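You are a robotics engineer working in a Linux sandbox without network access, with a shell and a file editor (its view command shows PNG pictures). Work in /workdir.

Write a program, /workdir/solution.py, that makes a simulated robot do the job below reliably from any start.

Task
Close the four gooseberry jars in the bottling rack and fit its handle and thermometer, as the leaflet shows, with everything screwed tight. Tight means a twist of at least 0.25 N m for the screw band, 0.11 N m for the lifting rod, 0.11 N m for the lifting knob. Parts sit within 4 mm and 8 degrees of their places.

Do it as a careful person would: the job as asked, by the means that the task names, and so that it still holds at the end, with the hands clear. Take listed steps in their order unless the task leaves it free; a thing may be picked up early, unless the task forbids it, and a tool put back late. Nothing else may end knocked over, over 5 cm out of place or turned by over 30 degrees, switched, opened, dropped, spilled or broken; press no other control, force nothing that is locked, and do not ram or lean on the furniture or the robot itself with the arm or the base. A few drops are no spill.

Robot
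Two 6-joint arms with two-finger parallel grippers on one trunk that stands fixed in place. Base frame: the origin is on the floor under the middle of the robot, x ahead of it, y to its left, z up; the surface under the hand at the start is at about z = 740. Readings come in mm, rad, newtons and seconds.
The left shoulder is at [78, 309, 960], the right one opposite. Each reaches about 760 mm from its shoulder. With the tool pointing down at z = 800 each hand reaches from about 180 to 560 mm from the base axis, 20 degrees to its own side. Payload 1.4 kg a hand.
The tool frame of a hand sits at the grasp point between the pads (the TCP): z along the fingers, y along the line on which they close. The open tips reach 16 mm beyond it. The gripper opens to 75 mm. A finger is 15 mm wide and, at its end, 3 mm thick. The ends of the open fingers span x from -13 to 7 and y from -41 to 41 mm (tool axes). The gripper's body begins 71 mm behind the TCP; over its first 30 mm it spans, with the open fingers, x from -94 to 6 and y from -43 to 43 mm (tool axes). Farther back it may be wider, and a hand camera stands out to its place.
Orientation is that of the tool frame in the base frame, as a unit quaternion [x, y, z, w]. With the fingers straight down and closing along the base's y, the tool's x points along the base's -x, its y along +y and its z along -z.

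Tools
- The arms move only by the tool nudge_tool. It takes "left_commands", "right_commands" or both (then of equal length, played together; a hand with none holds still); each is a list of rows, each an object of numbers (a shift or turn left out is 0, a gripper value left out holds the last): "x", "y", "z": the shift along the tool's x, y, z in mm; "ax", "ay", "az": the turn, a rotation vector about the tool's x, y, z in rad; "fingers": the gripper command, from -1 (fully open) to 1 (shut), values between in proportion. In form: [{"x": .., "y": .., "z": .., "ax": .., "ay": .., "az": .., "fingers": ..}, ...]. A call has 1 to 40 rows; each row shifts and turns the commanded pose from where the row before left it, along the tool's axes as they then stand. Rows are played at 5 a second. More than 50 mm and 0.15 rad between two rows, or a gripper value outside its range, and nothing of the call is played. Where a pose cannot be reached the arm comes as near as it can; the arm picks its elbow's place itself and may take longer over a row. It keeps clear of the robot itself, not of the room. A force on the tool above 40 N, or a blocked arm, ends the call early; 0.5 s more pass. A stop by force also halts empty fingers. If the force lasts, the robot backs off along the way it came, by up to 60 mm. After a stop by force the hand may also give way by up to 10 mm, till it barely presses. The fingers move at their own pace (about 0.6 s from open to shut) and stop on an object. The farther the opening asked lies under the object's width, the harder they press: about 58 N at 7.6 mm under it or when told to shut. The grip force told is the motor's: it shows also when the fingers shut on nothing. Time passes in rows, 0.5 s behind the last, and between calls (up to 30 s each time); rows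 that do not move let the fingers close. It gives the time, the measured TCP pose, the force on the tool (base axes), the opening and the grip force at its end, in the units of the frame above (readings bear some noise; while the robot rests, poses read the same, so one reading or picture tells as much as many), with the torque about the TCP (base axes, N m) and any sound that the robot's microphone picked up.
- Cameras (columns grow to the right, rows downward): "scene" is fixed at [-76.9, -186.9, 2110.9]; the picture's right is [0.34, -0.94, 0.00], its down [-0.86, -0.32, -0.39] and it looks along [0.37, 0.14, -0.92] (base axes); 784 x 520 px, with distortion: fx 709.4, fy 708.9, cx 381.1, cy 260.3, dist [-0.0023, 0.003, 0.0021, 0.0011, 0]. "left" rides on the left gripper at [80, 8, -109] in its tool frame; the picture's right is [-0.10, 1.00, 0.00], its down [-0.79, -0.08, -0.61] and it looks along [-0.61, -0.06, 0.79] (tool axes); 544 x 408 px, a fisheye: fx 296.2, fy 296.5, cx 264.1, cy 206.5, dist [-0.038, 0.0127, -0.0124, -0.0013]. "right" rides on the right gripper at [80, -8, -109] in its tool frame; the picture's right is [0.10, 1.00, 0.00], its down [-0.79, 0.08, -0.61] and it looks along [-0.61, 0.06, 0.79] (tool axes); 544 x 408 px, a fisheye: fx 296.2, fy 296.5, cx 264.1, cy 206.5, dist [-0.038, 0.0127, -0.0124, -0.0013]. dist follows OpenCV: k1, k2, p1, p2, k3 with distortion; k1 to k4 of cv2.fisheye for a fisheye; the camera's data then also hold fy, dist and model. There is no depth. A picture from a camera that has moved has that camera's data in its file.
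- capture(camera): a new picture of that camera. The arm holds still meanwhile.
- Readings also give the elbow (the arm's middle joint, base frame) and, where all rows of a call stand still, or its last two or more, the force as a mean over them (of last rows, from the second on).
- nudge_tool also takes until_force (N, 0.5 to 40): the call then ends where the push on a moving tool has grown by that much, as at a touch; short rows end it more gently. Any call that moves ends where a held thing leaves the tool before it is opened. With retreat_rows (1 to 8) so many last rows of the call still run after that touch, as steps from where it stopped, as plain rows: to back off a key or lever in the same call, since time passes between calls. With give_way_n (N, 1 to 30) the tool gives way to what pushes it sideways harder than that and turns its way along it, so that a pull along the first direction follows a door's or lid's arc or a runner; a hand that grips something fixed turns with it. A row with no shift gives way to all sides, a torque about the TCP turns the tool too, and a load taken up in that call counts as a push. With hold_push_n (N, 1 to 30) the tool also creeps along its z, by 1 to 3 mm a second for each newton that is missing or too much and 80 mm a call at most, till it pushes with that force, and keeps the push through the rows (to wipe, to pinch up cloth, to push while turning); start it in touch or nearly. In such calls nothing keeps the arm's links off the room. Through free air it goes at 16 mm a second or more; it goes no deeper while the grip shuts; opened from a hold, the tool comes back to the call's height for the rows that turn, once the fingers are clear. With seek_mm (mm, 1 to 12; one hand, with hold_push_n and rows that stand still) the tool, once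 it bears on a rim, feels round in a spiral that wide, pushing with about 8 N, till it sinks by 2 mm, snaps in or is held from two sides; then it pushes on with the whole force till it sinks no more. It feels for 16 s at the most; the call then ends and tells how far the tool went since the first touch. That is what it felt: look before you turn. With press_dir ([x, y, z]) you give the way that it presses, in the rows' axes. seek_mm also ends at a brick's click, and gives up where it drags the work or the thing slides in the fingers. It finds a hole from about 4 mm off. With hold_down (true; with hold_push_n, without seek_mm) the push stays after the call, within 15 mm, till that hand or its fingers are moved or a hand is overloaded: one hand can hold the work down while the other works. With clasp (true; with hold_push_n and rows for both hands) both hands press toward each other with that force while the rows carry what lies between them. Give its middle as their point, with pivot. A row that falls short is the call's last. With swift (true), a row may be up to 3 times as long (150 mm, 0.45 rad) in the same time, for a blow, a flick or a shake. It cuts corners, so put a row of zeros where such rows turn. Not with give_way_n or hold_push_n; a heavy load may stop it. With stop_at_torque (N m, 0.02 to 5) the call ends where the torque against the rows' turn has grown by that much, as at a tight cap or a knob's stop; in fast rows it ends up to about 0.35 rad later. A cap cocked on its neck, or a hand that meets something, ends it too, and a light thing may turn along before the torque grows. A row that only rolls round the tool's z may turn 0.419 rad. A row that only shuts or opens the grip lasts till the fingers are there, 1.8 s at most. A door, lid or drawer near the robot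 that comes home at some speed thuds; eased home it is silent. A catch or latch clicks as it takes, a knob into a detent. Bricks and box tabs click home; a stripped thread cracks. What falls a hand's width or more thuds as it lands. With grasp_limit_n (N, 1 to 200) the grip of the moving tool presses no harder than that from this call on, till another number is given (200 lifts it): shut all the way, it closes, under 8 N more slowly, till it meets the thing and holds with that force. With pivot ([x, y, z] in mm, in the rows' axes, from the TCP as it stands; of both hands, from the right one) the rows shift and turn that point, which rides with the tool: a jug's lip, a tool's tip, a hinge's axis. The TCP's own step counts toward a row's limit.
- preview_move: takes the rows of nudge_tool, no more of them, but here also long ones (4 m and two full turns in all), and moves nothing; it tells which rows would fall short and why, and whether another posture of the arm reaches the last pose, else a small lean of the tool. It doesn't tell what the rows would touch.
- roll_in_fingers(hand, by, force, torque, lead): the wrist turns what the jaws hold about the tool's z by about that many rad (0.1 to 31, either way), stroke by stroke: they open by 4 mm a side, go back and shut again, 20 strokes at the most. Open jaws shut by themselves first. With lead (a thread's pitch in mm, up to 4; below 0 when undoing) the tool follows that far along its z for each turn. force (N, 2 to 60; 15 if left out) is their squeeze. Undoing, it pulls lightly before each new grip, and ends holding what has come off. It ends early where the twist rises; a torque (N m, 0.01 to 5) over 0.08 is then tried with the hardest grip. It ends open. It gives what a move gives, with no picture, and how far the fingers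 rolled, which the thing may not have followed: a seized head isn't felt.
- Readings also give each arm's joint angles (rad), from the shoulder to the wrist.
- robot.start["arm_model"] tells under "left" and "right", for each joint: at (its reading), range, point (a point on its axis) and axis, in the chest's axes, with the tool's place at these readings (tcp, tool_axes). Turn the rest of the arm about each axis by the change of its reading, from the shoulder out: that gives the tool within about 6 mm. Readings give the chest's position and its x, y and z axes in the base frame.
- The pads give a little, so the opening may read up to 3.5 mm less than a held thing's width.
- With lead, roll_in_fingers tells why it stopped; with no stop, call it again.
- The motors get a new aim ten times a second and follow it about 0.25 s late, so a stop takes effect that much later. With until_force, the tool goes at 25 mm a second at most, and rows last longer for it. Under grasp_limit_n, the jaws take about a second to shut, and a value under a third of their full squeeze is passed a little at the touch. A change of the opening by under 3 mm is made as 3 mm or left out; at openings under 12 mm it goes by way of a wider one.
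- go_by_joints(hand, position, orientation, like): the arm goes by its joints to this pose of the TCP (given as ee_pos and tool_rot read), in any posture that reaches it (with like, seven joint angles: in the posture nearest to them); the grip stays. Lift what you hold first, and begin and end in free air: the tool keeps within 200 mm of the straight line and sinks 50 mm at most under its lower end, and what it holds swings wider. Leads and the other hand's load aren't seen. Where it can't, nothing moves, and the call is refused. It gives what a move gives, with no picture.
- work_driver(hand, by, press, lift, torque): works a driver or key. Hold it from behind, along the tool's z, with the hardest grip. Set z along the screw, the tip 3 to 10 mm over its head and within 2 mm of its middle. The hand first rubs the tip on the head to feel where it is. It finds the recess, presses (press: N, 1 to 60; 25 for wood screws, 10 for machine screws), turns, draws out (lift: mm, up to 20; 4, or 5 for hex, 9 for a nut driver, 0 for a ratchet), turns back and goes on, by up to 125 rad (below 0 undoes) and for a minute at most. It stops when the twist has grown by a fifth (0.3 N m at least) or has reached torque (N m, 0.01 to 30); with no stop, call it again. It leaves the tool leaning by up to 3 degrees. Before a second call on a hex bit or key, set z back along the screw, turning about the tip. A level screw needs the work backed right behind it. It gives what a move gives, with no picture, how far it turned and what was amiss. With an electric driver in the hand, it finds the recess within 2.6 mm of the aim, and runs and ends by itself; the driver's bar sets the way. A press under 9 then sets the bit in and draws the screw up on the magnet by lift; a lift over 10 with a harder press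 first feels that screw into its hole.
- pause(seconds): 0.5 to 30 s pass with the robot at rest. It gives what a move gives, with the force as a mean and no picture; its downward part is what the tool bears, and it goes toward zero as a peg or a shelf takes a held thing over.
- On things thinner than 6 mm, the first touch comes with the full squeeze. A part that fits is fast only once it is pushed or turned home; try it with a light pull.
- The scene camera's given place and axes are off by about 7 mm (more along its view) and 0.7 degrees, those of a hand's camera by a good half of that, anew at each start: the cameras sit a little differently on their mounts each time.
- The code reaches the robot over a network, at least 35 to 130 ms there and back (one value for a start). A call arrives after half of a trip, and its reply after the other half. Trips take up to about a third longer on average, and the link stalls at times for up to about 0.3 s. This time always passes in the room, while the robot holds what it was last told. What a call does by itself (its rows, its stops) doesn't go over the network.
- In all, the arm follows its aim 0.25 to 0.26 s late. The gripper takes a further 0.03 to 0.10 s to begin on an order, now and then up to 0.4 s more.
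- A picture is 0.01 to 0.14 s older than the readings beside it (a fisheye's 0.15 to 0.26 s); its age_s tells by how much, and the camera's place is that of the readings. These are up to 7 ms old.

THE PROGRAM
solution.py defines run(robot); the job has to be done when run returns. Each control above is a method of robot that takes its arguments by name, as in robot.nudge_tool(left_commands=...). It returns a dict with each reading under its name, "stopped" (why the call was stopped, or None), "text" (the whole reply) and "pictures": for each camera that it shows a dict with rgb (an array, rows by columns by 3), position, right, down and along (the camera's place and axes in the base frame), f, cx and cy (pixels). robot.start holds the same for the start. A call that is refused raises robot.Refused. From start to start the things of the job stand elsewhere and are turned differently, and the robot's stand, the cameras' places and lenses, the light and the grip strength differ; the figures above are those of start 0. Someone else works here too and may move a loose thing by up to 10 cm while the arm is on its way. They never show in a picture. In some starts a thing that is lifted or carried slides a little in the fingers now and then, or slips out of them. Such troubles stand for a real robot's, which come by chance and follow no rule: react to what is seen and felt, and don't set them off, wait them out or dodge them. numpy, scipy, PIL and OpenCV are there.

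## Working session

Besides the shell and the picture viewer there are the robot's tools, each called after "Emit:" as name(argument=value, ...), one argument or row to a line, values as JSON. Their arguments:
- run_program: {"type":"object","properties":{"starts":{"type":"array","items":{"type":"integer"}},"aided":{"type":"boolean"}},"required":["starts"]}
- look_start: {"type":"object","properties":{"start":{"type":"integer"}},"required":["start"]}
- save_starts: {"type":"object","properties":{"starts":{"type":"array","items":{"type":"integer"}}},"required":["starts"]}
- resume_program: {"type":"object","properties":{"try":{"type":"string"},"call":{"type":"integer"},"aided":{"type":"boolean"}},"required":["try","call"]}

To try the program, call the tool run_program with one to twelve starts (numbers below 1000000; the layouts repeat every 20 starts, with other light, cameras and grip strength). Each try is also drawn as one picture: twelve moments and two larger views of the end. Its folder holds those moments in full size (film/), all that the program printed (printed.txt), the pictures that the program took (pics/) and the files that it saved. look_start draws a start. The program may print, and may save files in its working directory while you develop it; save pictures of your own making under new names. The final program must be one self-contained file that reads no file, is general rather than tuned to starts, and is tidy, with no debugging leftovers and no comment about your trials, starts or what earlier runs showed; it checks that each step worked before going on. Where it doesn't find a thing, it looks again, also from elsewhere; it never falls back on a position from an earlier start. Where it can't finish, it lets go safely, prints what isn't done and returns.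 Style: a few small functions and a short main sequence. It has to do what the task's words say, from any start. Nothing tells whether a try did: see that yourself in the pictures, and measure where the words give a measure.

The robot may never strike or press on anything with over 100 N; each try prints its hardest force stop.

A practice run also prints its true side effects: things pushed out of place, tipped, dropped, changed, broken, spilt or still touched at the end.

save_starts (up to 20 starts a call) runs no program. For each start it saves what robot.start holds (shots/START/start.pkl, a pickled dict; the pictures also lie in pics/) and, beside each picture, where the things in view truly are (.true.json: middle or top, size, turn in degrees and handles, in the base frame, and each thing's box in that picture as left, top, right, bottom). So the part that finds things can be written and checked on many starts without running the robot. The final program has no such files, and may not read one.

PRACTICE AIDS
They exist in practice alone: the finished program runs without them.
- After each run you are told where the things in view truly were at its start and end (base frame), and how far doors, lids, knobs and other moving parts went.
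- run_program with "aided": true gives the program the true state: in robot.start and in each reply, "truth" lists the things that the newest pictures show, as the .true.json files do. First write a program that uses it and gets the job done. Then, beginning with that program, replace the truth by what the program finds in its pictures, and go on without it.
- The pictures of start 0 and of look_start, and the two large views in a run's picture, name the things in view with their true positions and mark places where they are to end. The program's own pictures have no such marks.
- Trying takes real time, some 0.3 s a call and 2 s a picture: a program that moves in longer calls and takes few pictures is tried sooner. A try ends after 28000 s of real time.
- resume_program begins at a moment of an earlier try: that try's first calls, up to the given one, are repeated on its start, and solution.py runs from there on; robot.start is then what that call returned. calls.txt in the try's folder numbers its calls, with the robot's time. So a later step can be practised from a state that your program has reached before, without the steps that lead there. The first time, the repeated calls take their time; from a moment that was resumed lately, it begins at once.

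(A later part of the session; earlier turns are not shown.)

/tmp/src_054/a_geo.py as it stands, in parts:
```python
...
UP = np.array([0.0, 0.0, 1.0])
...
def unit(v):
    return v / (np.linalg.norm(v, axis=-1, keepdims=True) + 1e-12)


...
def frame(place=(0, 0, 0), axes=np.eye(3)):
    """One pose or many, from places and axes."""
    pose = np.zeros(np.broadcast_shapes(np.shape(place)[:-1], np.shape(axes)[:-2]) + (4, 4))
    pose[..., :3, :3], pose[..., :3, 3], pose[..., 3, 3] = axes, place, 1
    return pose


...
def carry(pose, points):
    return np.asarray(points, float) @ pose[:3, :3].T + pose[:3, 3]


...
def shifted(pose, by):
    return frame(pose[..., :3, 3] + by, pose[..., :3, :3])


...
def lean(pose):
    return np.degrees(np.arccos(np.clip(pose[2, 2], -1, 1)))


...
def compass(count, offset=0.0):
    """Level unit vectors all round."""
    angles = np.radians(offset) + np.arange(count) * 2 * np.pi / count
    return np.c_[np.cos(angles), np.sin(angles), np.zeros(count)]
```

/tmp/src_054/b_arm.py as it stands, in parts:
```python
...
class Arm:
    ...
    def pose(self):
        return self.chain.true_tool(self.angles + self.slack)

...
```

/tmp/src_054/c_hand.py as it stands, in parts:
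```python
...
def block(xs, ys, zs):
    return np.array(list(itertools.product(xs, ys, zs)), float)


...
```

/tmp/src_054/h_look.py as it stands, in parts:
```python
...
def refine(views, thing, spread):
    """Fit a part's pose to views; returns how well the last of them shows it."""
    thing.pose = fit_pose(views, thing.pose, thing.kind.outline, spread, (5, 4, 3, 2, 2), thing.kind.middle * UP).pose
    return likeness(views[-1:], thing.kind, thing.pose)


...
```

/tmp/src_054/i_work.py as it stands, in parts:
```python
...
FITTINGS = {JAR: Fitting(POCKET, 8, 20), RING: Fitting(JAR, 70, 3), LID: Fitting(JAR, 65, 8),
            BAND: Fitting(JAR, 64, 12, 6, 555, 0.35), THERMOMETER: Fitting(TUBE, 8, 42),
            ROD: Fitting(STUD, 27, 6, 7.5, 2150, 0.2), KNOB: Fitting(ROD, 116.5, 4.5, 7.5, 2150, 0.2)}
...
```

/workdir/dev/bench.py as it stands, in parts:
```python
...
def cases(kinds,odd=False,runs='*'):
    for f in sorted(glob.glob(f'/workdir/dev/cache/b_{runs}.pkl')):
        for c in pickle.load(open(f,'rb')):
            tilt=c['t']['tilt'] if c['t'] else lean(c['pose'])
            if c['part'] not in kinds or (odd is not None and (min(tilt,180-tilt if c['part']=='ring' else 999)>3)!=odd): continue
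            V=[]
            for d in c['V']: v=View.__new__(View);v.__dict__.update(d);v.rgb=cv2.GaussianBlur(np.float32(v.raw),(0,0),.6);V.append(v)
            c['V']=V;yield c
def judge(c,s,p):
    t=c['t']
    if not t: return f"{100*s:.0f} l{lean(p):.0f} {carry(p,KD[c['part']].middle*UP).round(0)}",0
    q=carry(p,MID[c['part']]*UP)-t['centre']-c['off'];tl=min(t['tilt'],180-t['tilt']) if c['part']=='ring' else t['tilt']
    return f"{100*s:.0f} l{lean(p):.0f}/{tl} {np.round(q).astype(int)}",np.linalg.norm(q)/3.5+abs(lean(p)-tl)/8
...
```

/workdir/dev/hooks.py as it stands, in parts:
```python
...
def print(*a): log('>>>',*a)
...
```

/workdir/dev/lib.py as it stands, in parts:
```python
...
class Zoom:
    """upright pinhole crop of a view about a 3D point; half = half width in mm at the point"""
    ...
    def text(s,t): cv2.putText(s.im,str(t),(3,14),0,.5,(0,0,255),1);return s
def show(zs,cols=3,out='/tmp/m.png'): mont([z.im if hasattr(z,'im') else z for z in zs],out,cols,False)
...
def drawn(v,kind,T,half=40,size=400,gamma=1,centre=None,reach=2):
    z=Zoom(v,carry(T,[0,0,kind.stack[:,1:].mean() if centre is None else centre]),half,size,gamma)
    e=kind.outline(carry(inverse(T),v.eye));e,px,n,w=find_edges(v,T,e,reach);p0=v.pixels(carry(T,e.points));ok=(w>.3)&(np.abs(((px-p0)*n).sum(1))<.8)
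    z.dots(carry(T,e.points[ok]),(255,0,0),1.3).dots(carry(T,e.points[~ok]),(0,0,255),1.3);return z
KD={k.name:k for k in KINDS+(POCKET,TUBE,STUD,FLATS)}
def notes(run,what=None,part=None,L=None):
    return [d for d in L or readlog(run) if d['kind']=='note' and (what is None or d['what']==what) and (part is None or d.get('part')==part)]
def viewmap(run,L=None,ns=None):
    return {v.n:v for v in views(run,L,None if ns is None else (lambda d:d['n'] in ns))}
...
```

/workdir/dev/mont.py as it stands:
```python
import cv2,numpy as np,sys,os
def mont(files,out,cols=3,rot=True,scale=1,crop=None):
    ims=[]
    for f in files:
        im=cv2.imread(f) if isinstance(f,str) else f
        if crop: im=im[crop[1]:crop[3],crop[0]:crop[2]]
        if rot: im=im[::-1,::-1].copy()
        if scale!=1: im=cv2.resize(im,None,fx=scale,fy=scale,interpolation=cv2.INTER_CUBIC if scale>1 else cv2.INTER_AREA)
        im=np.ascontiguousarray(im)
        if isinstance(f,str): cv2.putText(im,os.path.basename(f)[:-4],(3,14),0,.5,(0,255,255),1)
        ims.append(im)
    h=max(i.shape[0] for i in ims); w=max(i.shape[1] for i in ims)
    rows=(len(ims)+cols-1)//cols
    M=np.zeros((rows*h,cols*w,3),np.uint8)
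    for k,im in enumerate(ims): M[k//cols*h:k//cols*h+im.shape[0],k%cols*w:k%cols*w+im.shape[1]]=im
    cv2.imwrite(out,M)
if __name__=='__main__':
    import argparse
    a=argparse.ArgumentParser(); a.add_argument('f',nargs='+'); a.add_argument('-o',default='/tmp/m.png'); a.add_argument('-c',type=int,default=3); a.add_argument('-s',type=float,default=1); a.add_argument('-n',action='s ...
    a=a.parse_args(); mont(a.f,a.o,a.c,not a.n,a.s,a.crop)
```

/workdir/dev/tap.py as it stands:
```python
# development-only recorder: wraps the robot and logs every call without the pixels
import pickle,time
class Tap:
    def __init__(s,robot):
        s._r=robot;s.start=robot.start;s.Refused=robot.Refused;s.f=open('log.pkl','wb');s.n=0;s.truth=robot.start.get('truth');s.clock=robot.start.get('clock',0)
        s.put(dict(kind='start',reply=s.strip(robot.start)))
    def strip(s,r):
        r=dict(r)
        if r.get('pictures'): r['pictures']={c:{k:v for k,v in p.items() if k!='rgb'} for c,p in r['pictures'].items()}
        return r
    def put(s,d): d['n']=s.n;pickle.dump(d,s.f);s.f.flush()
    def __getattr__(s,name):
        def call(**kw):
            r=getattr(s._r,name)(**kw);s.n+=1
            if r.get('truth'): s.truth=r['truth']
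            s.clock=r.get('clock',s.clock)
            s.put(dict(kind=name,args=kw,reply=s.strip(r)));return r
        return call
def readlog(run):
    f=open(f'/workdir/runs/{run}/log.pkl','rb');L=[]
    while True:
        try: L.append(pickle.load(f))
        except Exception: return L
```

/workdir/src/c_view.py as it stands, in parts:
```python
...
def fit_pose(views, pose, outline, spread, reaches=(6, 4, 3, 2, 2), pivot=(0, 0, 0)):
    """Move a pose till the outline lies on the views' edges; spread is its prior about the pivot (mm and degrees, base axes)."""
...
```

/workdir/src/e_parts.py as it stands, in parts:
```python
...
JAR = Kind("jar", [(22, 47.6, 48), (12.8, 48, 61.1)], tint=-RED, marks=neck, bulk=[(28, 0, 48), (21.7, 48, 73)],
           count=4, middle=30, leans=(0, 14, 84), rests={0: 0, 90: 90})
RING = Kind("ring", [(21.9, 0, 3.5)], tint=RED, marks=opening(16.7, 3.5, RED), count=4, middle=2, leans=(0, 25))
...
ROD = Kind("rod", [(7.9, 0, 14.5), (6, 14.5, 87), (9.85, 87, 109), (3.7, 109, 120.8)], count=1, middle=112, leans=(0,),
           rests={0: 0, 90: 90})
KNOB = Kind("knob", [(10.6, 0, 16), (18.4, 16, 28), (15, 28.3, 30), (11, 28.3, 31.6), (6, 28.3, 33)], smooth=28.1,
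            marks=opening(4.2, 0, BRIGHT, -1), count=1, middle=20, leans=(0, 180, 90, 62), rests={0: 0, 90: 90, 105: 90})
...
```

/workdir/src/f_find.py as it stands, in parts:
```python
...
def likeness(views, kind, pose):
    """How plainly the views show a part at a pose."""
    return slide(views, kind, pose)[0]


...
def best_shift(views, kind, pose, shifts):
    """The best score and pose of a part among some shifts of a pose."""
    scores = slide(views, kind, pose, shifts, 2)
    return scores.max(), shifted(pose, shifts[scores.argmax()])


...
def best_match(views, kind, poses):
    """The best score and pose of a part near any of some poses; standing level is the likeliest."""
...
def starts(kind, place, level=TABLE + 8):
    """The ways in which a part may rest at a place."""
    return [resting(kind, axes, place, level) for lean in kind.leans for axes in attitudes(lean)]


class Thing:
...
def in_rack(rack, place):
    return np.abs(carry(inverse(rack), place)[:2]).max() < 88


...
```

View /tmp/m.png

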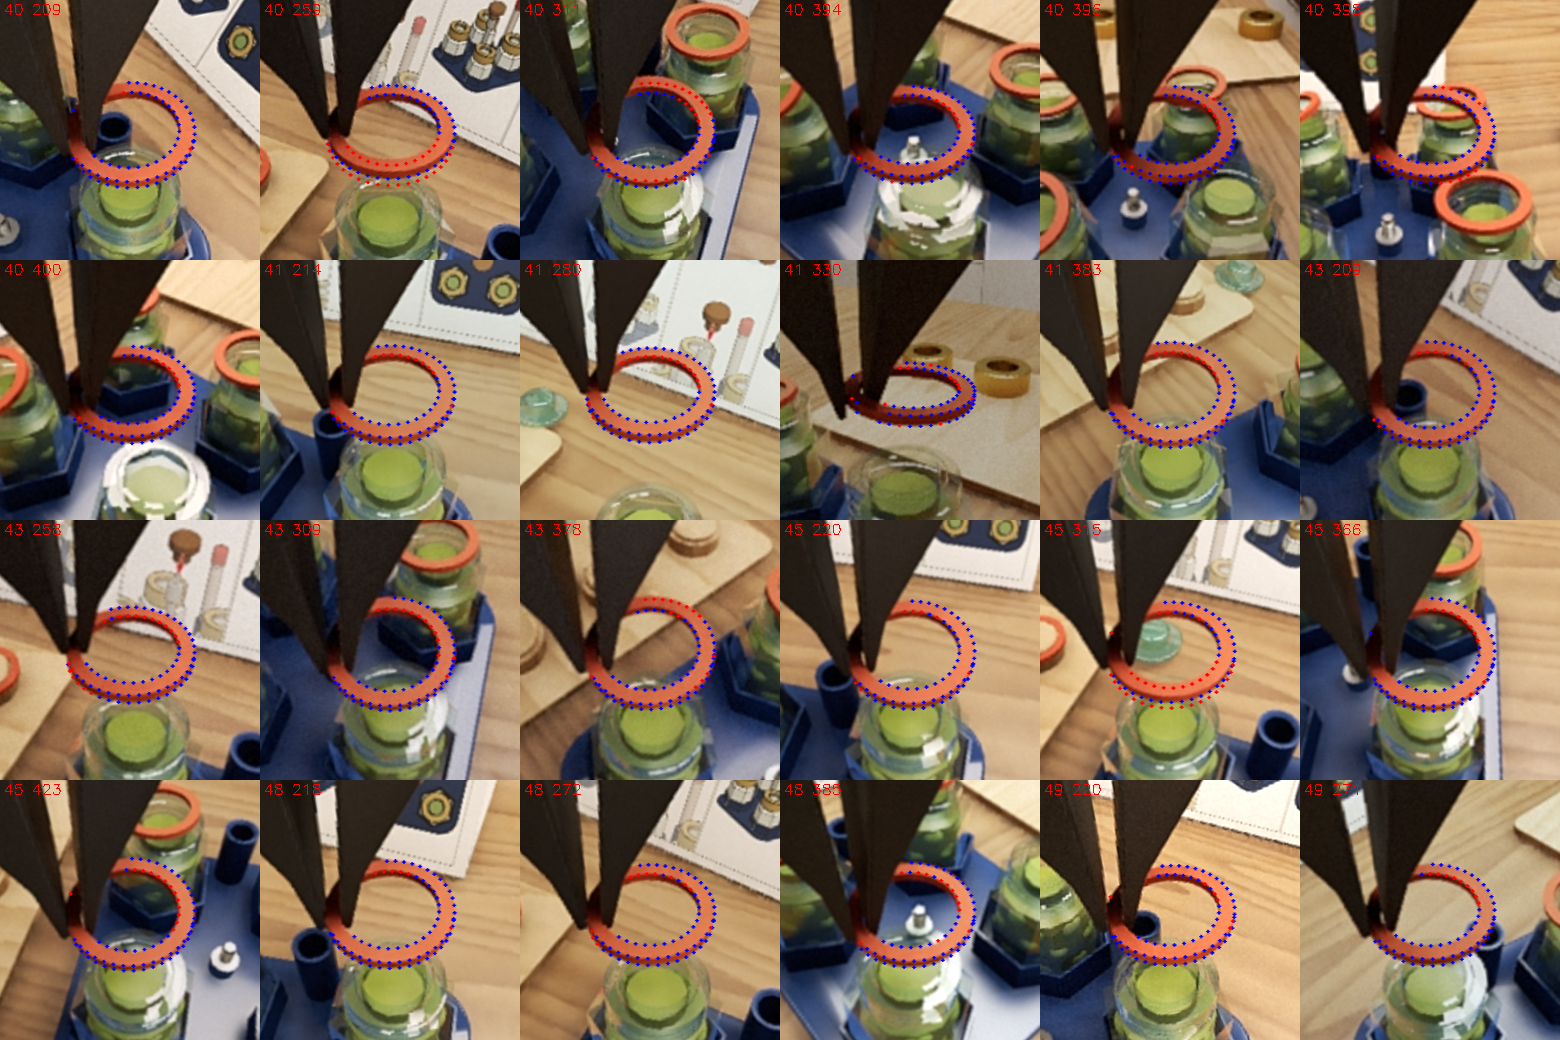

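```bash
cd /workdir; cat > /tmp/a.py <<'E'
from lib import *
def see(own,held):
    shifts=block(range(-6,7,2),[0],[0])
    fits=[fit_pose([own],shifted(held,s),RING.outline,[2,0.7,1.2,4,4,0.4],(5,4,3,2,2)) for s in shifts]
    return max(fits,key=lambda f:f.count)
S=[]
for run in [os.path.basename(d) for d in sorted(glob.glob('/workdir/runs/054_*'))]:
    L=readlog(run);N=notes(run,'load','ring',L);N=[d for d in N if abs(d['held'][1,3])>17]
    VM=viewmap(run,L,{n for d in N for n in d['views']});out=[]
    for d in N:
        v=VM[d['views'][0]];own=copy.copy(v);own.pose=v.mount
        f=see(own,d['held']);P=v.tool@f.pose;S.append(f.share)
        if f.share<.7: out.append(f"{d['n']} {np.round(f.pose[:3,3],1)} s{f.share:.2f} l{lean(P):.0f} z{P[2,3]:.0f}")
    print(run[-2:],' | '.join(out))
print(len(S),np.percentile(S,[0,10,50]))
E
time dev/py /tmp/a.py
cat > /tmp/b.py <<'E'
from lib import *
MID=dict(jar=36.5,ring=1.75,lid=11,band=10.5,thermometer=71,rod=60,knob=16)
R={}
for run in [os.path.basename(d) for p in('054','049') for d in sorted(glob.glob(f'/workdir/runs/{p}_*'))]:
    L=readlog(run);A=notes(run,L=L);N=[(i,d) for i,d in enumerate(A) if d['what']=='refine' and d['by']=='check_seated']
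    VM=viewmap(run,L,{n for i,d in N for n in d['views']})
    for i,d in N:
        v=VM[d['views'][0]];kd=KD[d['part']];aim=[a for a in A[:i] if a['what']=='aim'][-1]
        P=aim['pose']@frame(FITTINGS[kd].height*UP)
        if d['pose'][2,3]<P[2,3]-FITTINGS[kd].thread/2 and FITTINGS[kd].thread: P=shifted(P,-FITTINGS[kd].thread*UP)
        if np.linalg.norm(P[:3,3]-d['pose'][:3,3])>15: continue
        t=Thing(kd,best_shift([v],kd,P,block([-2,0,2],[-2,0,2],[0]))[1]);s=refine([v],t,[1.5,1.5,.5,.3,.3,.3]);b,q=best_match([v],kd,[P])
        T=[x for x in v.truth or [] if kd.name in x['name'] and np.hypot(*(np.array(x['centre'][:2])-P[:2,3]))<40]
        T=min(T,key=lambda x:np.hypot(*(np.array(x['centre'][:2])-P[:2,3]))) if T else None
        R.setdefault(kd.name,[]).append((s,b,np.hypot(*(t.pose-P)[:2,3]),lean(q),T['tilt'] if T else -1,T['centre'][2] if T else 0,int(run[9:]),d['n']))
pickle.dump(R,open('/tmp/seated.pkl','wb'))
for k,r in R.items():
    r=np.array(r);bad=r[:,4]>3;g=r[~bad]
    print(k,len(g),'score',np.percentile(g[:,0],[0,10,50]),'ratio',np.percentile(g[:,0]/g[:,1],[0,10,50]),'miss',np.percentile(g[:,2],[50,90,100]),'lean',np.percentile(g[:,3],[50,90,100]))
    for x in r[bad|(r[:,0]/r[:,1]<.7)]: print('    ',x)
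E
time dev/py /tmp/b.py
```

```text
40 
41 
43 
45 
48 
49 
53 
54 
55 
57 
89 [0.71 0.78 0.83]
jar 70 score [0.17 0.19 0.28] ratio [0.7  0.91 1.26] miss [1.19 2.24 3.25] lean [ 8.7  22.94 30.65]
ring 15 score [-0.    0.13  0.4 ] ratio [-0.01  0.58  1.05] miss [1.59 5.02 5.82] lean [ 6.23 14.39 26.39]
     [  0.39   0.19   4.19  12.42   5.   821.    40.   217.  ]
     [  0.08   0.12   2.31   6.08  17.   820.    40.   267.  ]
     [  0.37   0.2    4.9    7.19   6.   821.    40.   319.  ]
     [  0.17   0.2    0.69  11.86   8.   821.    41.   222.  ]
     [  0.2    0.44   5.53   2.     0.   820.    41.   288.  ]
     [  0.19   0.42   3.52   6.35   6.   821.    41.   338.  ]
     [  0.27   0.44   4.15   7.26   7.   821.    41.   391.  ]
     [  0.39   0.32   4.8    9.68   5.   821.    43.   217.  ]
     [  0.31   0.25   1.56   9.95   5.   821.    43.   266.  ]
     [  0.44   0.47   2.49   4.92   5.   821.    43.   317.  ]
     [  0.31   0.49   4.57  10.39  10.   821.    43.   386.  ]
     [  0.38   0.45   3.29   5.18   5.   821.    45.   228.  ]
     [  0.3    0.17   3.38  21.42   6.   821.    45.   323.  ]
     [  0.45   0.45   3.32   4.48   5.   821.    45.   374.  ]
     [  0.13   0.28   3.4   11.85  10.   821.    45.   431.  ]
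     [  0.25   0.27   4.22  10.61   8.   821.    48.   226.  ]
     [  0.16   0.16   3.31   2.62  10.   821.    48.   280.  ]
     [  0.35   0.21   3.57   7.58   6.   821.    48.   393.  ]
     [  0.19   0.15   2.79  20.36  14.   820.    49.   228.  ]
     [  0.33   0.45   2.7    3.67   5.   821.    49.   279.  ]
     [  0.34   0.44   4.06   4.15   5.   821.    49.   330.  ]
     [  0.23   0.2    3.81  11.52   5.   821.    53.   587.  ]
     [  0.28   0.39   4.2    4.78   5.   821.    53.   645.  ]
     [ -0.     0.43   2.55   1.23   0.   820.    54.   229.  ]
     [  0.04   0.45   3.16   5.7    6.   821.    54.   299.  ]
     [  0.43   0.46   2.51   4.17   5.   821.    54.   350.  ]
     [  0.35   0.26   3.51  14.63   5.   821.    54.   401.  ]
     [  0.24   0.21   0.75  10.68   5.   821.    55.   372.  ]
     [  0.37   0.44   4.55   5.67   6.   821.    55.   469.  ]
     [  0.31   0.41   1.29   6.58   6.   821.    57.   222.  ]
     [  0.24   0.29   2.9   11.17   9.   821.    57.   292.  ]
     [  0.35   0.39   2.05   6.68   4.   821.    57.   411.  ]
     [  0.34   0.23   4.88  12.36   6.   821.     0.   212.  ]
     [  0.28   0.46   2.7    5.16   5.   821.     0.   259.  ]
     [  0.27   0.19   4.19   8.98   5.   821.     0.   309.  ]
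     [  0.26   0.42   3.72   8.57   6.   821.    12.   292.  ]
     [  0.34   0.23   3.32   9.58   6.   821.    12.   340.  ]
     [  0.34   0.38   3.87   3.84   5.   821.    12.   382.  ]
     [  0.2    0.34   2.92   7.8    6.   821.    15.   372.  ]
     [  0.28   0.2    3.53   9.53   6.   821.    15.   565.  ]
     [  0.31   0.2    3.9   10.95   5.   821.     2.   567.  ]
     [  0.23   0.45   4.2    9.     8.   821.     2.   610.  ]
     [  0.17   0.15   4.17   2.42  11.   821.     2.   656.  ]
     [  0.28   0.22   2.9   14.13   6.   821.     3.   346.  ]
     [  0.19   0.22   0.68   4.54   8.   821.     3.   391.  ]
     [  0.31   0.18   1.41   7.7    6.   821.     3.   434.  ]
     [  0.16   0.23   0.88  12.37   9.   821.     6.   218.  ]
     [  0.28   0.23   3.45   7.81   6.   821.     6.   260.  ]
     [  0.3    0.24   4.46   9.23   8.   821.     6.   302.  ]
     [  0.2    0.42   4.33   9.79   9.   821.     6.   346.  ]
     [  0.31   0.14   2.87   6.36   5.   821.     7.   279.  ]
     [  0.33   0.17   1.23  15.09   5.   821.     7.   363.  ]
     [  0.33   0.23   2.48  11.54   5.   821.     9.   321.  ]
     [  0.34   0.27   4.27   6.94   9.   821.     9.   406.  ]
     [  0.36   0.21   0.54  13.37 180.   820.     9.   470.  ]
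lid 11 score [0.16 0.2  0.25] ratio [0.88 1.02 1.57] miss [1.29 2.46 4.41] lean [ 6.5  14.42 17.02]
     [  0.26   0.28   1.21   6.94   5.   826.    12.   439.  ]
     [  0.2    0.23   2.47   9.05   5.   826.    12.   467.  ]
     [  0.16   0.12   2.36  11.5    5.   826.    12.   492.  ]
     [  0.25   0.29   2.9    8.72   5.   826.    15.   851.  ]
     [  0.12   0.31   3.93   7.24   5.   826.    15.   917.  ]
     [  0.2    0.2    1.42  11.26   5.   826.     2.   684.  ]
     [  0.06   0.05   0.5    6.65   8.   826.     2.   709.  ]
     [  0.08   0.26   3.5    7.04   5.   826.     2.   743.  ]
     [  0.21   0.27   1.05   5.96   5.   826.     3.   493.  ]
     [  0.2    0.15   3.22  10.24   6.   827.     3.   518.  ]
     [  0.2    0.25   0.8    8.06   5.   826.     3.   545.  ]
     [  0.22   0.27   3.08  10.42   7.   826.     6.   374.  ]
     [  0.25   0.16   2.     5.13   6.   827.     6.   400.  ]
     [  0.2    0.14   0.8    4.1    5.   826.     7.   557.  ]
     [  0.24   0.12   2.86  18.41   5.   826.     9.   495.  ]
     [  0.23   0.18   2.33  10.93   6.   827.     9.   548.  ]
band 85 score [0.03 0.15 0.38] ratio [0.06 0.55 1.34] miss [1.53 2.81 4.74] lean [ 4.3  13.17 23.06]
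     [  0.13   0.43   1.41  18.1   -1.     0.    12.   590.  ]
     [   0.01    0.07    2.      1.39   18.    823.     15.   1117.  ]
     [  0.22   0.45   4.74   1.33   1.   829.     2.   928.  ]
     [  0.24   0.34   3.3    3.05   1.   829.     2.   930.  ]
     [  0.13   0.4    3.91   0.79   0.   817.     2.   995.  ]
     [   0.12    0.36    3.27    0.48    0.    817.      2.   1005.  ]
     [   0.19    0.38    4.29    1.03    0.    818.      2.   1075.  ]
     [  0.03   0.47   2.44   1.83   1.   828.     6.   529.  ]
     [  0.04   0.11   2.02   4.59   1.   828.     6.   531.  ]
     [  0.23   0.38   0.51   0.98  -1.     0.     7.   770.  ]
     [  0.12   0.45   2.72   2.8    3.   828.     9.   949.  ]
     [  0.13   0.42   2.63   3.62   3.   828.     9.   952.  ]
thermometer 7 score [0.16 0.17 0.2 ] ratio [1.36 1.52 2.67] miss [2.62 3.38 3.43] lean [0.59 5.97 7.  ]
rod 21 score [0.15 0.15 0.18] ratio [0.96 0.98 1.26] miss [1.81 2.36 2.53] lean [0.96 2.46 3.3 ]
knob 16 score [-0.02  0.26  0.35] ratio [-0.24  0.95  1.75] miss [1.03 1.79 3.02] lean [ 3.23 11.07 13.09]
     [  -0.02    0.09    3.02    1.41   -1.      0.     15.   1673.  ]
real	0m7.606s
user	0m7.292s
sys	0m0.161s

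real	0m39.997s
user	0m38.613s
sys	0m0.379s
```

```bash
cd /workdir; cat > /tmp/a.py <<'E'
from lib import *
def see(own,held):
    fits=[fit_pose([own],shifted(held,s),RING.outline,[2,0.7,1.2,4,4,0.4],(5,4,3,2,2)) for s in block(range(-6,7,2),[0],[0])]
    return max(fits,key=lambda f:f.count)
rows=[];zs=[]
for run in [os.path.basename(d) for d in sorted(glob.glob('/workdir/runs/054_*'))]:
    L=readlog(run);A=notes(run,L=L);N=[(i,d) for i,d in enumerate(A) if d['what']=='refine' and d['by']=='check_seated' and d['part']=='ring']
    for i,d in N:
        ld=[a for a in A[:i] if a['what']=='load'][-1];aim=[a for a in A[:i] if a['what']=='aim'][-1]
        VM=viewmap(run,L,{d['views'][0],ld['views'][0]});v=VM[ld['views'][0]];w=VM[d['views'][0]]
        own=copy.copy(v);own.pose=v.mount;f=see(own,ld['held']);err=v.tool[:3,:3]@(f.pose-ld['held'])[:3,3]
        P=aim['pose'][:3,3];near=lambda name:min([t for t in w.truth if name in t['name']]+[dict(centre=[0,0,0],tilt=-1)],key=lambda t:np.hypot(*(np.array(t['centre'][:2])-P[:2])))
        r,j=near('ring'),near('jar');off=np.array(r['centre'])-j['centre'];ax=v.tool[:3,:3]
        ex,ey=unit(ax[:,0]*[1,1,0]),unit(ax[:,1]*[1,1,0])
        rows.append((np.hypot(*off[:2]),f"{run[9:]}:{d['n']} off {off@ex:.0f},{off@ey:.0f} t{r['tilt']} err {err@ex:.1f},{err@ey:.1f},{err[2]:.1f}"))
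        if r['tilt']==0 or len(zs)<3: zs.append(Zoom(w,P+70*UP,35,330).text(rows[-1][1][:20]))
rows.sort();print('\n'.join(' | '.join(r[1] for r in rows[i:i+3]) for i in range(0,len(rows),3)));show(zs[:8],4)
E
time dev/py /tmp/a.py
```

```text
53:528 off 0,0 t0 err -1.9,-0.4,0.5 | 41:288 off -1,1 t0 err -0.4,-0.1,-0.4 | 49:381 off 0,1 t0 err -0.4,0.0,-0.1
54:229 off -1,1 t0 err -2.1,-0.2,0.6 | 57:343 off -1,-1 t0 err -0.6,0.1,-0.7 | 55:302 off -1,0 t0 err -0.0,-0.0,-0.0
55:421 off 1,1 t0 err -1.3,0.9,-0.9 | 43:266 off -2,-1 t5 err -0.4,-0.1,-0.4 | 57:411 off -1,-2 t4 err -0.4,-0.0,-0.5
45:374 off -2,0 t5 err -3.3,0.4,-1.0 | 49:279 off -2,-1 t5 err -0.3,-0.2,-0.4 | 53:587 off -2,-0 t5 err -2.2,-0.4,0.7
53:645 off 1,2 t5 err -0.9,0.1,-0.6 | 54:350 off -2,-1 t5 err -1.7,-0.4,0.1 | 55:372 off -2,-0 t5 err -0.5,-0.0,-0.4
40:217 off -3,-1 t5 err -1.3,0.7,-0.5 | 54:401 off -3,1 t5 err -1.7,-0.4,0.4 | 43:317 off -3,-1 t5 err -2.5,0.2,0.0
49:330 off -3,-2 t5 err -1.9,-0.3,-0.1 | 57:222 off -3,1 t6 err -1.6,0.2,-0.7 | 43:217 off -4,0 t5 err -1.9,-0.1,0.1
41:338 off -3,3 t6 err -2.6,0.1,1.3 | 55:469 off -4,2 t6 err -3.1,0.7,-0.6 | 45:228 off -3,3 t5 err -0.7,0.1,-0.7
48:393 off -4,1 t6 err -0.4,0.1,-0.3 | 40:319 off -4,-0 t6 err -2.8,0.5,-0.1 | 54:299 off -2,4 t6 err -0.6,-0.2,-0.7
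45:323 off -5,2 t6 err -2.2,0.1,-0.3 | 41:391 off -5,1 t7 err -2.6,0.0,-0.6 | 48:226 off -5,1 t8 err -5.0,-0.3,1.0
41:222 off -6,1 t8 err -2.8,0.1,-0.4 | 57:292 off -6,3 t9 err -2.5,0.4,-0.9 | 48:280 off -7,-1 t10 err -4.9,-0.1,0.5
43:386 off -6,3 t10 err -4.2,-0.5,0.9 | 45:431 off -6,4 t10 err -4.4,0.3,-0.9 | 49:228 off -8,4 t14 err -3.0,-0.1,0.0
40:267 off -9,6 t17 err -2.1,0.5,-0.3 | 40:408 off -51,14 t135 err -4.5,0.5,0.4
real	0m4.773s
user	0m4.471s
sys	0m0.239s
```

View /tmp/m.png

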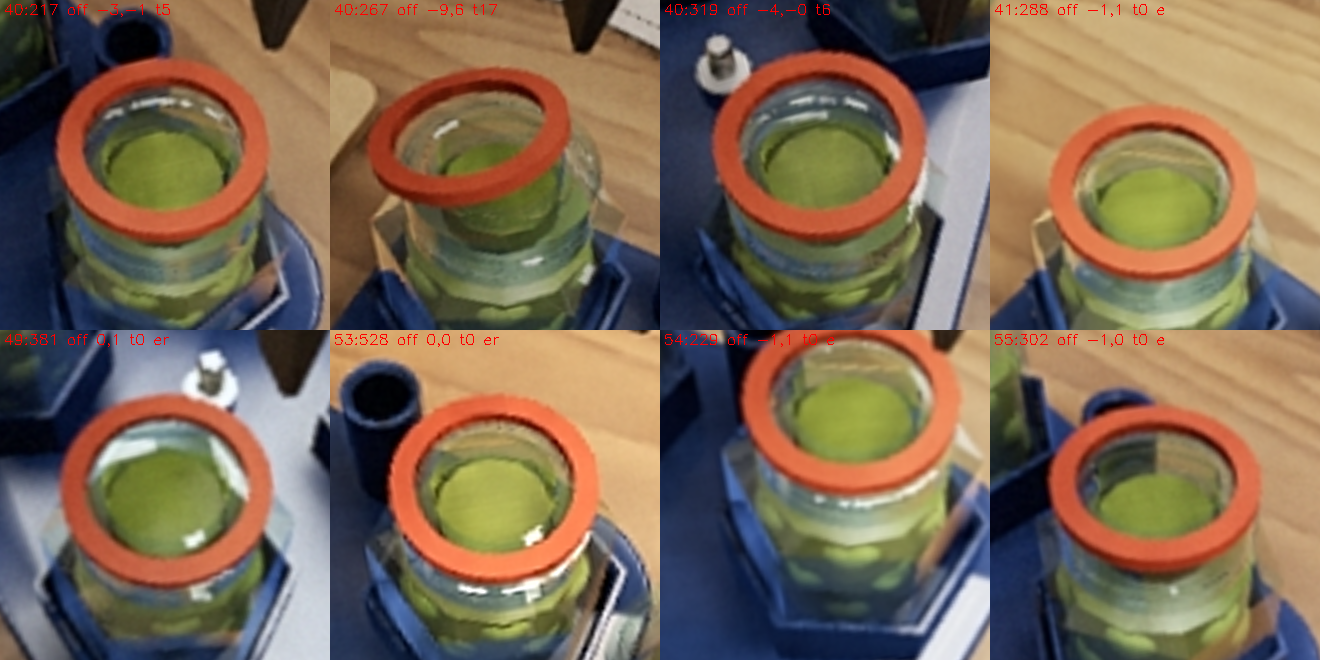

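```bash
cd /workdir; cat > /tmp/b.py <<'E'
from lib import *
R={};NEXT=dict(jar='ring',ring='lid',lid='band',rod='knob')
def test(v,kd,P):
    s0,p=best_shift([v],kd,P,block(range(-4,5),range(-4,5),[0]))
    f=max((fit_pose([v],q,kd.outline,[1.5,1.5,.7,1,1,1],(5,4,3,2,2),kd.middle*UP) for q in(p,P)),key=lambda f:f.count)
    return likeness([v],kd,f.pose),f.share
for run in [os.path.basename(d) for p in('054','049') for d in sorted(glob.glob(f'/workdir/runs/{p}_*'))]:
    L=readlog(run);A=notes(run,L=L);N=[(i,d) for i,d in enumerate(A) if d['what']=='refine' and d['by']=='check_seated']
    VM=viewmap(run,L,{n for i,d in N for n in d['views']})
    for i,d in N:
        v=VM[d['views'][0]];kd=KD[d['part']];aim=[a for a in A[:i] if a['what']=='aim'][-1]
        P=aim['pose']@frame(FITTINGS[kd].height*UP)
        if d['pose'][2,3]<P[2,3]-FITTINGS[kd].thread/2 and FITTINGS[kd].thread: P=shifted(P,-FITTINGS[kd].thread*UP)
        if np.linalg.norm(P[:3,3]-d['pose'][:3,3])>15 or v.angles[2]<.75: continue
        T=[x for x in v.truth or [] if kd.name in x['name'] and np.hypot(*(np.array(x['centre'][:2])-P[:2,3]))<40]
        T=min(T,key=lambda x:np.hypot(*(np.array(x['centre'][:2])-P[:2,3]))) if T else None
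        R.setdefault(kd.name+('' if not T or T['tilt']<4 else ' tilted' if T['tilt']<9 else ' far'),[]).append(test(v,kd,P))
        if kd.name in NEXT:
            nk=KD[NEXT[kd.name]];base=P if kd in(JAR,ROD) else aim['pose']
            R.setdefault(nk.name+' absent',[]).append(test(v,nk,base@frame(FITTINGS[nk].height*UP)))
for k in sorted(R):
    r=np.array(R[k]);print(f'{k:14}',len(r),'score',np.percentile(r[:,0],[0,10,50,90,100]),'share',np.percentile(r[:,1],[0,10,50,90,100]))
E
time dev/py /tmp/b.py
```

```text
band           65 score [0.08 0.21 0.39 0.43 0.46] share [0.26 0.37 0.59 0.74 0.87]
band absent    17 score [0.02 0.04 0.09 0.14 0.18] share [0.24 0.26 0.28 0.39 0.39]
jar            56 score [0.18 0.21 0.29 0.34 0.39] share [0.34 0.38 0.46 0.54 0.58]
knob           13 score [0.25 0.3  0.36 0.41 0.47] share [0.5  0.54 0.65 0.69 0.71]
knob absent    15 score [-0.05 -0.04 -0.01  0.04  0.08] share [0.24 0.31 0.36 0.4  0.47]
lid            8 score [0.16 0.18 0.24 0.27 0.27] share [0.41 0.43 0.45 0.67 0.73]
lid absent     42 score [0.02 0.09 0.13 0.16 0.2 ] share [0.18 0.2  0.26 0.34 0.44]
lid tilted     9 score [0.11 0.13 0.23 0.25 0.26] share [0.35 0.36 0.46 0.51 0.52]
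ring           8 score [0.32 0.36 0.42 0.45 0.45] share [0.67 0.68 0.83 0.89 0.89]
ring absent    56 score [0.01 0.03 0.09 0.15 0.16] share [0.08 0.11 0.13 0.16 0.18]
ring far       10 score [0.09 0.14 0.26 0.35 0.38] share [0.13 0.23 0.37 0.59 0.69]
ring tilted    24 score [0.17 0.26 0.37 0.43 0.45] share [0.16 0.46 0.7  0.79 0.92]
rod            15 score [0.14 0.15 0.18 0.19 0.21] share [0.46 0.56 0.66 0.71 0.76]
thermometer    5 score [0.16 0.16 0.23 0.27 0.29] share [0.53 0.53 0.71 0.78 0.82]
real	0m19.024s
user	0m18.604s
sys	0m0.300s
```

```bash
cd /workdir/dev; cat > /tmp/b.py <<'E'
from lib import *
from bench import *
kinds=sys.argv[1].split(',');R={};rng=np.random.default_rng(0)
def share(V,kd,p): return fit_pose(V,p,kd.outline,[.3]*6,(2,2),kd.middle*UP).share
for c in cases(kinds,None):
    kd=KD[c['part']]
    if in_rack(c['rack'],c['place']) or not c['ok'] or rng.random()>(.35 if kd in(JAR,RING) and lean(c['pose'])<3 else 1): continue
    P=c['place']+[4,-3,0];s,p=best_match(c['V'],kd,starts(kd,P));txt,e=judge(c,s,p);sh=share(c['V'],kd,p)
    R.setdefault(kd.name+(' bad' if e>1.6 else ''),[]).append((s,sh,s*sh))
    if s*sh<.06: print(c['run'],c['n'],kd.name,txt,round(sh,2))
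    if rng.random()<.5:
        Q=c['place']+compass(4,45)[rng.integers(4)]*53
        s,p=best_match(c['V'],kd,starts(kd,Q));sh=share(c['V'],kd,p);R.setdefault(kd.name+' absent',[]).append((s,sh,s*sh))
for k in sorted(R):
    r=np.array(R[k]);print(f'{k:14}',len(r),*[f'{n} {np.percentile(r[:,i],[0,10,50,90,100])}' for i,n in enumerate(['score','share','prod'])])
E
(./py /tmp/b.py jar,rod,thermometer > /tmp/o1 2>&1 &  ./py /tmp/b.py ring,lid,band,knob > /tmp/o2 2>&1; wait); cat /tmp/o1 /tmp/o2
```

```text
jar            33 score [0.2  0.22 0.29 0.34 0.36] share [0.29 0.32 0.43 0.5  0.54] prod [0.07 0.08 0.11 0.16 0.19]
jar absent     17 score [0.01 0.03 0.1  0.15 0.18] share [0.14 0.16 0.23 0.27 0.34] prod [0.   0.01 0.02 0.04 0.04]
jar bad        2 score [0.23 0.23 0.23 0.23 0.23] share [0.29 0.3  0.32 0.34 0.34] prod [0.07 0.07 0.07 0.08 0.08]
rod            8 score [0.12 0.14 0.16 0.18 0.2 ] share [0.51 0.54 0.58 0.69 0.71] prod [0.07 0.07 0.1  0.12 0.12]
rod absent     3 score [-0.04 -0.03 -0.01  0.    0.01] share [0.17 0.18 0.25 0.26 0.26] prod [-0.01 -0.01 -0.    0.    0.  ]
thermometer    6 score [0.18 0.19 0.2  0.21 0.23] share [0.44 0.45 0.59 0.62 0.64] prod [0.08 0.08 0.12 0.13 0.13]
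thermometer absent 2 score [-0.05 -0.04 -0.04 -0.03 -0.02] share [0.18 0.18 0.2  0.21 0.21] prod [-0.01 -0.01 -0.01 -0.01 -0.01]
thermometer bad 1 score [0.17 0.17 0.17 0.17 0.17] share [0.62 0.62 0.62 0.62 0.62] prod [0.11 0.11 0.11 0.11 0.11]
049_start12 387 lid 20 l0/0 [ 0 -3  0] 0.29
049_start12 979 knob 12 l38 [272. 461. 752.] 0.28
049_start15 1641 knob 15 l0 [504. 429. 760.] 0.38
049_start6 997 knob 16 l74 [713.  79. 750.] 0.35
049_start6 1003 knob 13 l60 [682. 107. 783.] 0.3
049_start6 1009 knob 11 l70 [702. 102. 768.] 0.28
049_start7 461 lid 13 l0/0 [-2 -4  0] 0.36
band           31 score [0.31 0.35 0.4  0.43 0.46] share [0.45 0.53 0.69 0.85 0.95] prod [0.14 0.19 0.27 0.35 0.44]
band absent    13 score [-0.08 -0.06 -0.04  0.01  0.08] share [0.07 0.1  0.12 0.21 0.32] prod [-0.01 -0.01 -0.01  0.    0.02]
knob           19 score [0.11 0.13 0.21 0.38 0.41] share [0.28 0.3  0.47 0.71 0.8 ] prod [0.03 0.04 0.1  0.26 0.32]
knob absent    7 score [0.01 0.01 0.06 0.08 0.09] share [0.18 0.2  0.28 0.44 0.46] prod [0.   0.   0.01 0.03 0.03]
lid            29 score [0.13 0.19 0.22 0.26 0.28] share [0.29 0.4  0.61 0.69 0.72] prod [0.05 0.08 0.13 0.17 0.19]
lid absent     11 score [-0.04  0.01  0.02  0.08  0.09] share [0.01 0.1  0.15 0.2  0.23] prod [-0.    0.    0.    0.01  0.02]
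lid bad        1 score [0.26 0.26 0.26 0.26 0.26] share [0.65 0.65 0.65 0.65 0.65] prod [0.17 0.17 0.17 0.17 0.17]
ring           73 score [0.13 0.32 0.38 0.44 0.46] share [0.49 0.59 0.82 0.93 0.94] prod [0.06 0.22 0.32 0.38 0.44]
ring absent    41 score [-0.06 -0.03  0.04  0.15  0.33] share [0.01 0.03 0.09 0.2  0.95] prod [-0.   -0.    0.    0.02  0.3 ]
ring bad       2 score [0.23 0.24 0.29 0.34 0.35] share [0.54 0.55 0.61 0.67 0.68] prod [0.12 0.13 0.18 0.23 0.24]
```

```bash
cd /workdir; for s in 6 12 15; do echo "## $s"; sed -n '/== knob/,$p' runs/049_start$s/trace.txt | grep -v "^.\{12\} *refine\|rack \[" | cut -c1-150 | head -24; done; cat > /tmp/a.py <<'E'
from lib import *
from bench import *
zs=[]
for c in cases(['knob'],None):
    if c['pose'][2,3]<800 and 20<lean(c['pose'])<170 or c['n'] in(1641,):
        for v in c['V']: zs.append(drawn(v,KNOB,c['pose'],45,260).text(f"{c['run'][9:]} {c['n']} l{lean(c['pose']):.0f}"))
show(zs[:18],6)
E
dev/py /tmp/a.py
```

```text
## 6
 993  1618 == knob cpu 118
 997  1628 inspect knob l [708.4 103.5 759.1] lean 60.9 yaw -9 moved [  8.8 -12.  -11.3] score 0.09 
 999  1637 >>> Trying again: the knob is no longer under the hand.
1003  1647 inspect knob l [698.2 114.8 772.8] lean 60.2 yaw -6 moved [-9.7 10.5 14.2] score 0.13 
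1005  1653 >>> Trying again: the knob is no longer under the hand.
1009  1661 inspect knob l [716.9 108.9 773.2] lean 91.4 yaw -24 moved [ 15.   -1.2 -10.3] score 0.11 
1009  1661 >>> Trying again: no hand can take the knob.
1013  1668 inspect knob l [717.  108.  773.7] lean 94.7 yaw -26 moved [ 0.1 -0.1 -0.7] score 0.11 
1013  1668 >>> Trying again: no hand can take the knob.
1017  1674 inspect knob l [713.7 106.7 777.3] lean 97.4 yaw -28 moved [-3.2 -0.8  2.8] score 0.11 
1017  1674 >>> Trying again: no hand can take the knob.
1021  1681 inspect knob l [716.4 107.6 776.5] lean 99.7 yaw -29 moved [ 2.8  1.2 -1.6] score 0.14 
1021  1681 >>> Trying again: no hand can take the knob.
1025  1687 inspect knob l [716.4 108.  775.1] lean 97.6 yaw -26 moved [-0.1 -0.3 -0.7] score 0.14 
1025  1687 >>> Trying again: no hand can take the knob.
1029  1694 inspect knob l [718.2 106.7 774. ] lean 97.2 yaw -29 moved [ 1.7 -0.5 -1. ] score 0.13 
1029  1694 >>> Trying again: no hand can take the knob.
1033  1700 inspect knob l [717.3 108.2 774.1] lean 97.1 yaw -27 moved [-0.9  0.7  0.2] score 0.13 
1033  1700 >>> Trying again: no hand can take the knob.
1037  1707 inspect knob l [715.8 107.9 776.1] lean 98.6 yaw -26 moved [-1.4 -0.3  1.4] score 0.13 
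1037  1707 >>> Trying again: no hand can take the knob.
1041  1714 inspect knob l [716.5 108.3 775.3] lean 97.7 yaw -26 moved [ 0.6  0.2 -0.5] score 0.14 
1041  1714 >>> Trying again: no hand can take the knob.
1045  1720 inspect knob l [717.2 107.6 774.8] lean 98.0 yaw -27 moved [ 0.7 -0.3 -0.6] score 0.13 
## 12
 950  1640 == knob cpu 133
 955  1652 inspect knob l [282.7 391.9 773.3] lean 177.5 yaw -0 moved [1.6 1.6 1.1] score 0.43 
 961  1690   at l pitch 145 [ 1.  -0.  -0.2][ 0.1 -0.3  0.2] F [ 0.2 -0.4  0.4]
 963  1692   load w 19.7 pad [-2.2  0.1 12.1] [0.  0.1 0. ][-0.  0. -0.] share 0.29
 967  1698   load w 19.7 pad [-1.3  0.1 12.5] [ 0.9 -0.   0.4][0.  0.4 0. ] share 0.74
 970  1702    press -5 from [-0.2  0.4  7. ] to [-1.  -0.5 -6.6] F [ 0.2  0.5 -1. ] w 19.7
 971  1704    press -10 from [-1.  -0.5 -6.6] to [-0.1  0.1 -8.3] F [-0.4 -1.5  5. ] w 19.7
 972  1705    press -15 from [-0.1  0.1 -8.3] to [ 0.1  0.3 -8.8] F [-2.1 -3.6 12.1] w 19.7
 975  1709   PUT DOWN knob [280.1 463.7 761.1] lean 105
 979  1715 inspect knob l [276.2 452.7 740.1] lean 0.0 yaw 0 moved [ -3.9 -11.   -1. ] score 0.08 
 981  1719 >>> Trying again: the knob is no longer under the hand.
 985  1725 inspect FAIL knob [276.2 452.8 760.2] [0.06, array([272.2, 451.1, 739.9]), 0] 
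 985  1725 >>> Trying again: the knob is not where it was.
1021  1780 inspect knob l [280.  438.2 757.5] lean 85.4 yaw 13 moved [ 3.4  1.2 -1.1] score 0.18 
1027  1790   at l pitch 55 [-0.1  0.7  0.8][0.3 0.1 0.1] F [0.6 0.4 0.1]
1029  1791   load w 36.6 pad [ 1. -0. 10.] [-0.2 -0.  -0.2][-0. -0.  0.] share 0.16
1033  1800   load w 36.6 pad [0.8 0.  9.9] [-0.2  0.1 -0.1][-0.  0.  0.] share 0.28
1033  1800   aim [424.3 -97.7 876. ] [ 0.6  0.8 -0.1] share 0.62
1037  1805    press -3 from [-0.9 -0.1  7.6] to [ 1.5 -2.7  4.5] F [ 1.8 -0.8  2. ] w 36.6
1041  1810    press -3 from [-0.8 -0.4 10.1] to [ 1.1 -0.6  2.5] F [-2.2  1.7  2.8] w 36.6
1045  1815    press -3 from [ 0.6 -0.4 10.9] to [ 0.6 -0.5  0.3] F [-2.9  4.1  3.6] w 36.6
1049  1818   stroke r pitch 10 n 21
1132  2028   strokes 150:-0.9/0.06 150:-1.5/0.04 150:-0.6/0.06 150:-0.9/0.06 150:-1.1/0.03 150:-0.8/0.07 150:-1.3/0.05 150:-0.8/0.04 150:-0.8/0.01 150
1132  2028 >>> All done.
## 15
1600  2397 == knob cpu 179
1604  2405 inspect knob l [616.  514.4 772.5] lean 178.5 yaw -0 moved [3.4 2.  0.7] score 0.31 
1611  2435   at l pitch 135 [0.5 0.4 0.3][ 0.3 -0.  -0.1] F [-0.1 -0.8  0.7]
1613  2437   load w 19.6 pad [ 5.7  0.2 10.1] [-0.3  0.2 -0.1][-0.   0.2  0. ] share 0.35
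1617  2445   load w 19.6 pad [5.5 0.2 9.9] [-0.1 -0.  -0.2][ 0.   0.3 -0. ] share 0.37
1620  2449    press -5 from [ 0.5 -0.   7.7] to [1.1 0.4 0.2] F [-1.5 -0.5  2. ] w 19.6
1623  2452   PUT DOWN knob [501.2 417.  769.9] lean 105
1627  2460 inspect knob l [497.2 425.6 750. ] lean 0.0 yaw 0 moved [-3.9  8.6  0.1] score 0.11 
1633  2468   at l pitch 20 [-0.6 -0.1 -0.5][-0.   0.   0.2] F [-2.8 -0.4  1.1]
1637  2474 >>> Trying again: the fingers did not get the knob.
1641  2479 inspect knob l [501.8 427.4 750. ] lean 0.0 yaw 0 moved [ 3.8  2.1 -0. ] score 0.15 
1647  2486   at l pitch 20 [0.  0.2 0.2][ 0.  -0.   0.1] F [-0.5  0.2  1.1]
1649  2488   load w 38.9 pad [0.4 0.  9.6] [-0.  0. -0.][ 0.  -0.1 -0. ] share 0.19
1653  2494   load w 38.9 pad [ 0.4 -0.   9.6] [-0.  -0.1 -0. ][ 0.  0. -0.] share 0.22
1653  2494   aim [519.8  61.7 876. ] [0.7 1.  0. ] share 0.69
1657  2499    press -3 from [-0.8 -0.1  7. ] to [ 0.6 -0.8 -2.3] F [ 2.4 -1.1  0.1] w 38.9
1661  2503    press -3 from [ 0.6 -0.1  9. ] to [1.6 0.5 3.9] F [ 2.6 -0.8  3.2] w 38.9
1665  2508    press -3 from [-0.6  1.   5.4] to [ 1.5 -0.7  4.2] F [ 1.2 -0.3  2.9] w 38.9
1669  2512    press -3 from [-0.   0.2  7.4] to [ 1.5 -2.6 -1.3] F [ 4.6 -3.4  0.9] w 38.9
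1673  2516 >>> Trying again: the knob does not seem to sit right.
1677  2521   RACK found [-0.3 -1.6 -0.1][-0.  -0.   0.1] [np.float64(0.46), np.float64(0.38), np.float64(0.51), np.float64(0.13)]
1681  2526 inspect FAIL knob [519.4  60.1 895.9] [0.02, array([504.8,  58.3, 875.4]), 60] 
1681  2526 >>> Trying again: the knob is not where it was.
1717  2582 inspect knob l [432.1 278.2 737.4] lean 0.8 yaw -0 moved [0.  0.4 4.2] score 0.29 
```

View /tmp/m.png

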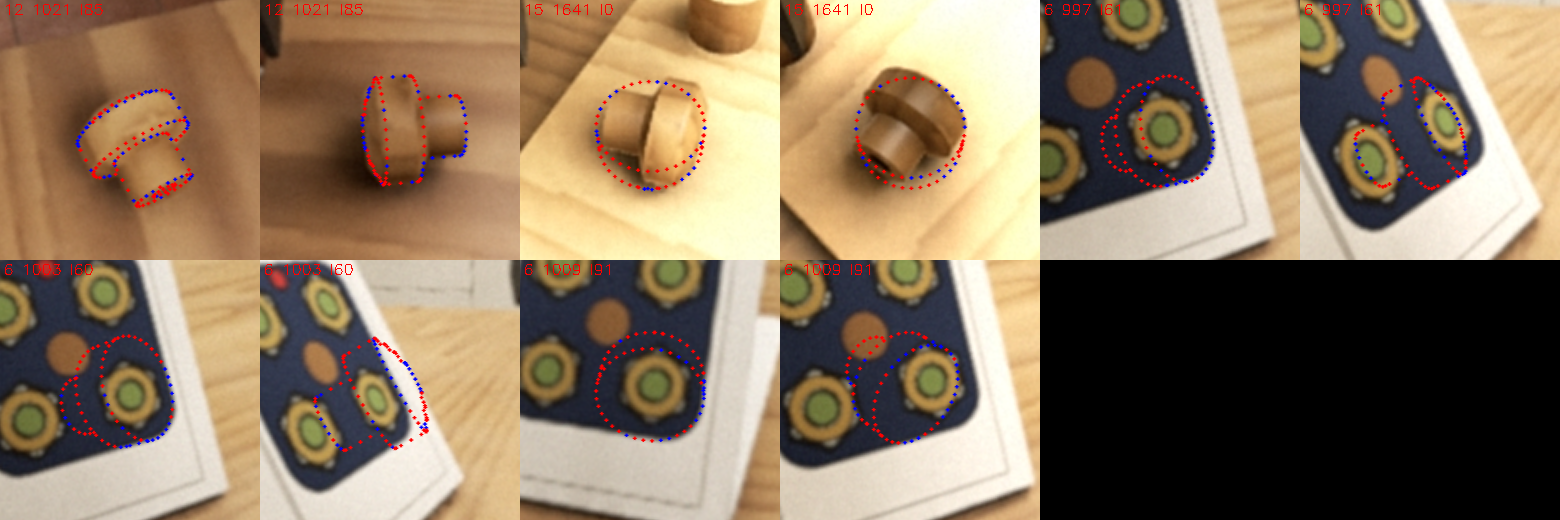

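```bash
cd /workdir; cat > /tmp/a.py <<'E'
from lib import *
from bench import *
zs=[]
for c in cases(['knob'],None):
    if (c['run'][9:],c['n']) in(('12',1021),('15',1641),('12',979),('15',1627)):
        s,p=best_match(c['V'],KNOB,starts(KNOB,c['place']));print(c['n'],s,lean(p),p[:3,3])
        for v in c['V']:
            zs.append(Zoom(v,carry(p,16*UP),32,390).text(c['n']))
            if c['n'] in (1021,1641): zs.append(drawn(v,KNOB,p,32,390,centre=16))
show(zs,4)
E
dev/py /tmp/a.py
```

```text
979 0.1036207377910614 39.8700000391354 [282.7  477.24 723.3 ]
1021 0.18479301780462265 86.09215680988173 [279.66 437.95 757.74]
1627 0.14857297018170357 8.99506352021738e-06 [501.03 425.48 749.95]
1641 0.1428171470761299 2.9501555047256526e-05 [501.69 427.42 750.  ]
```

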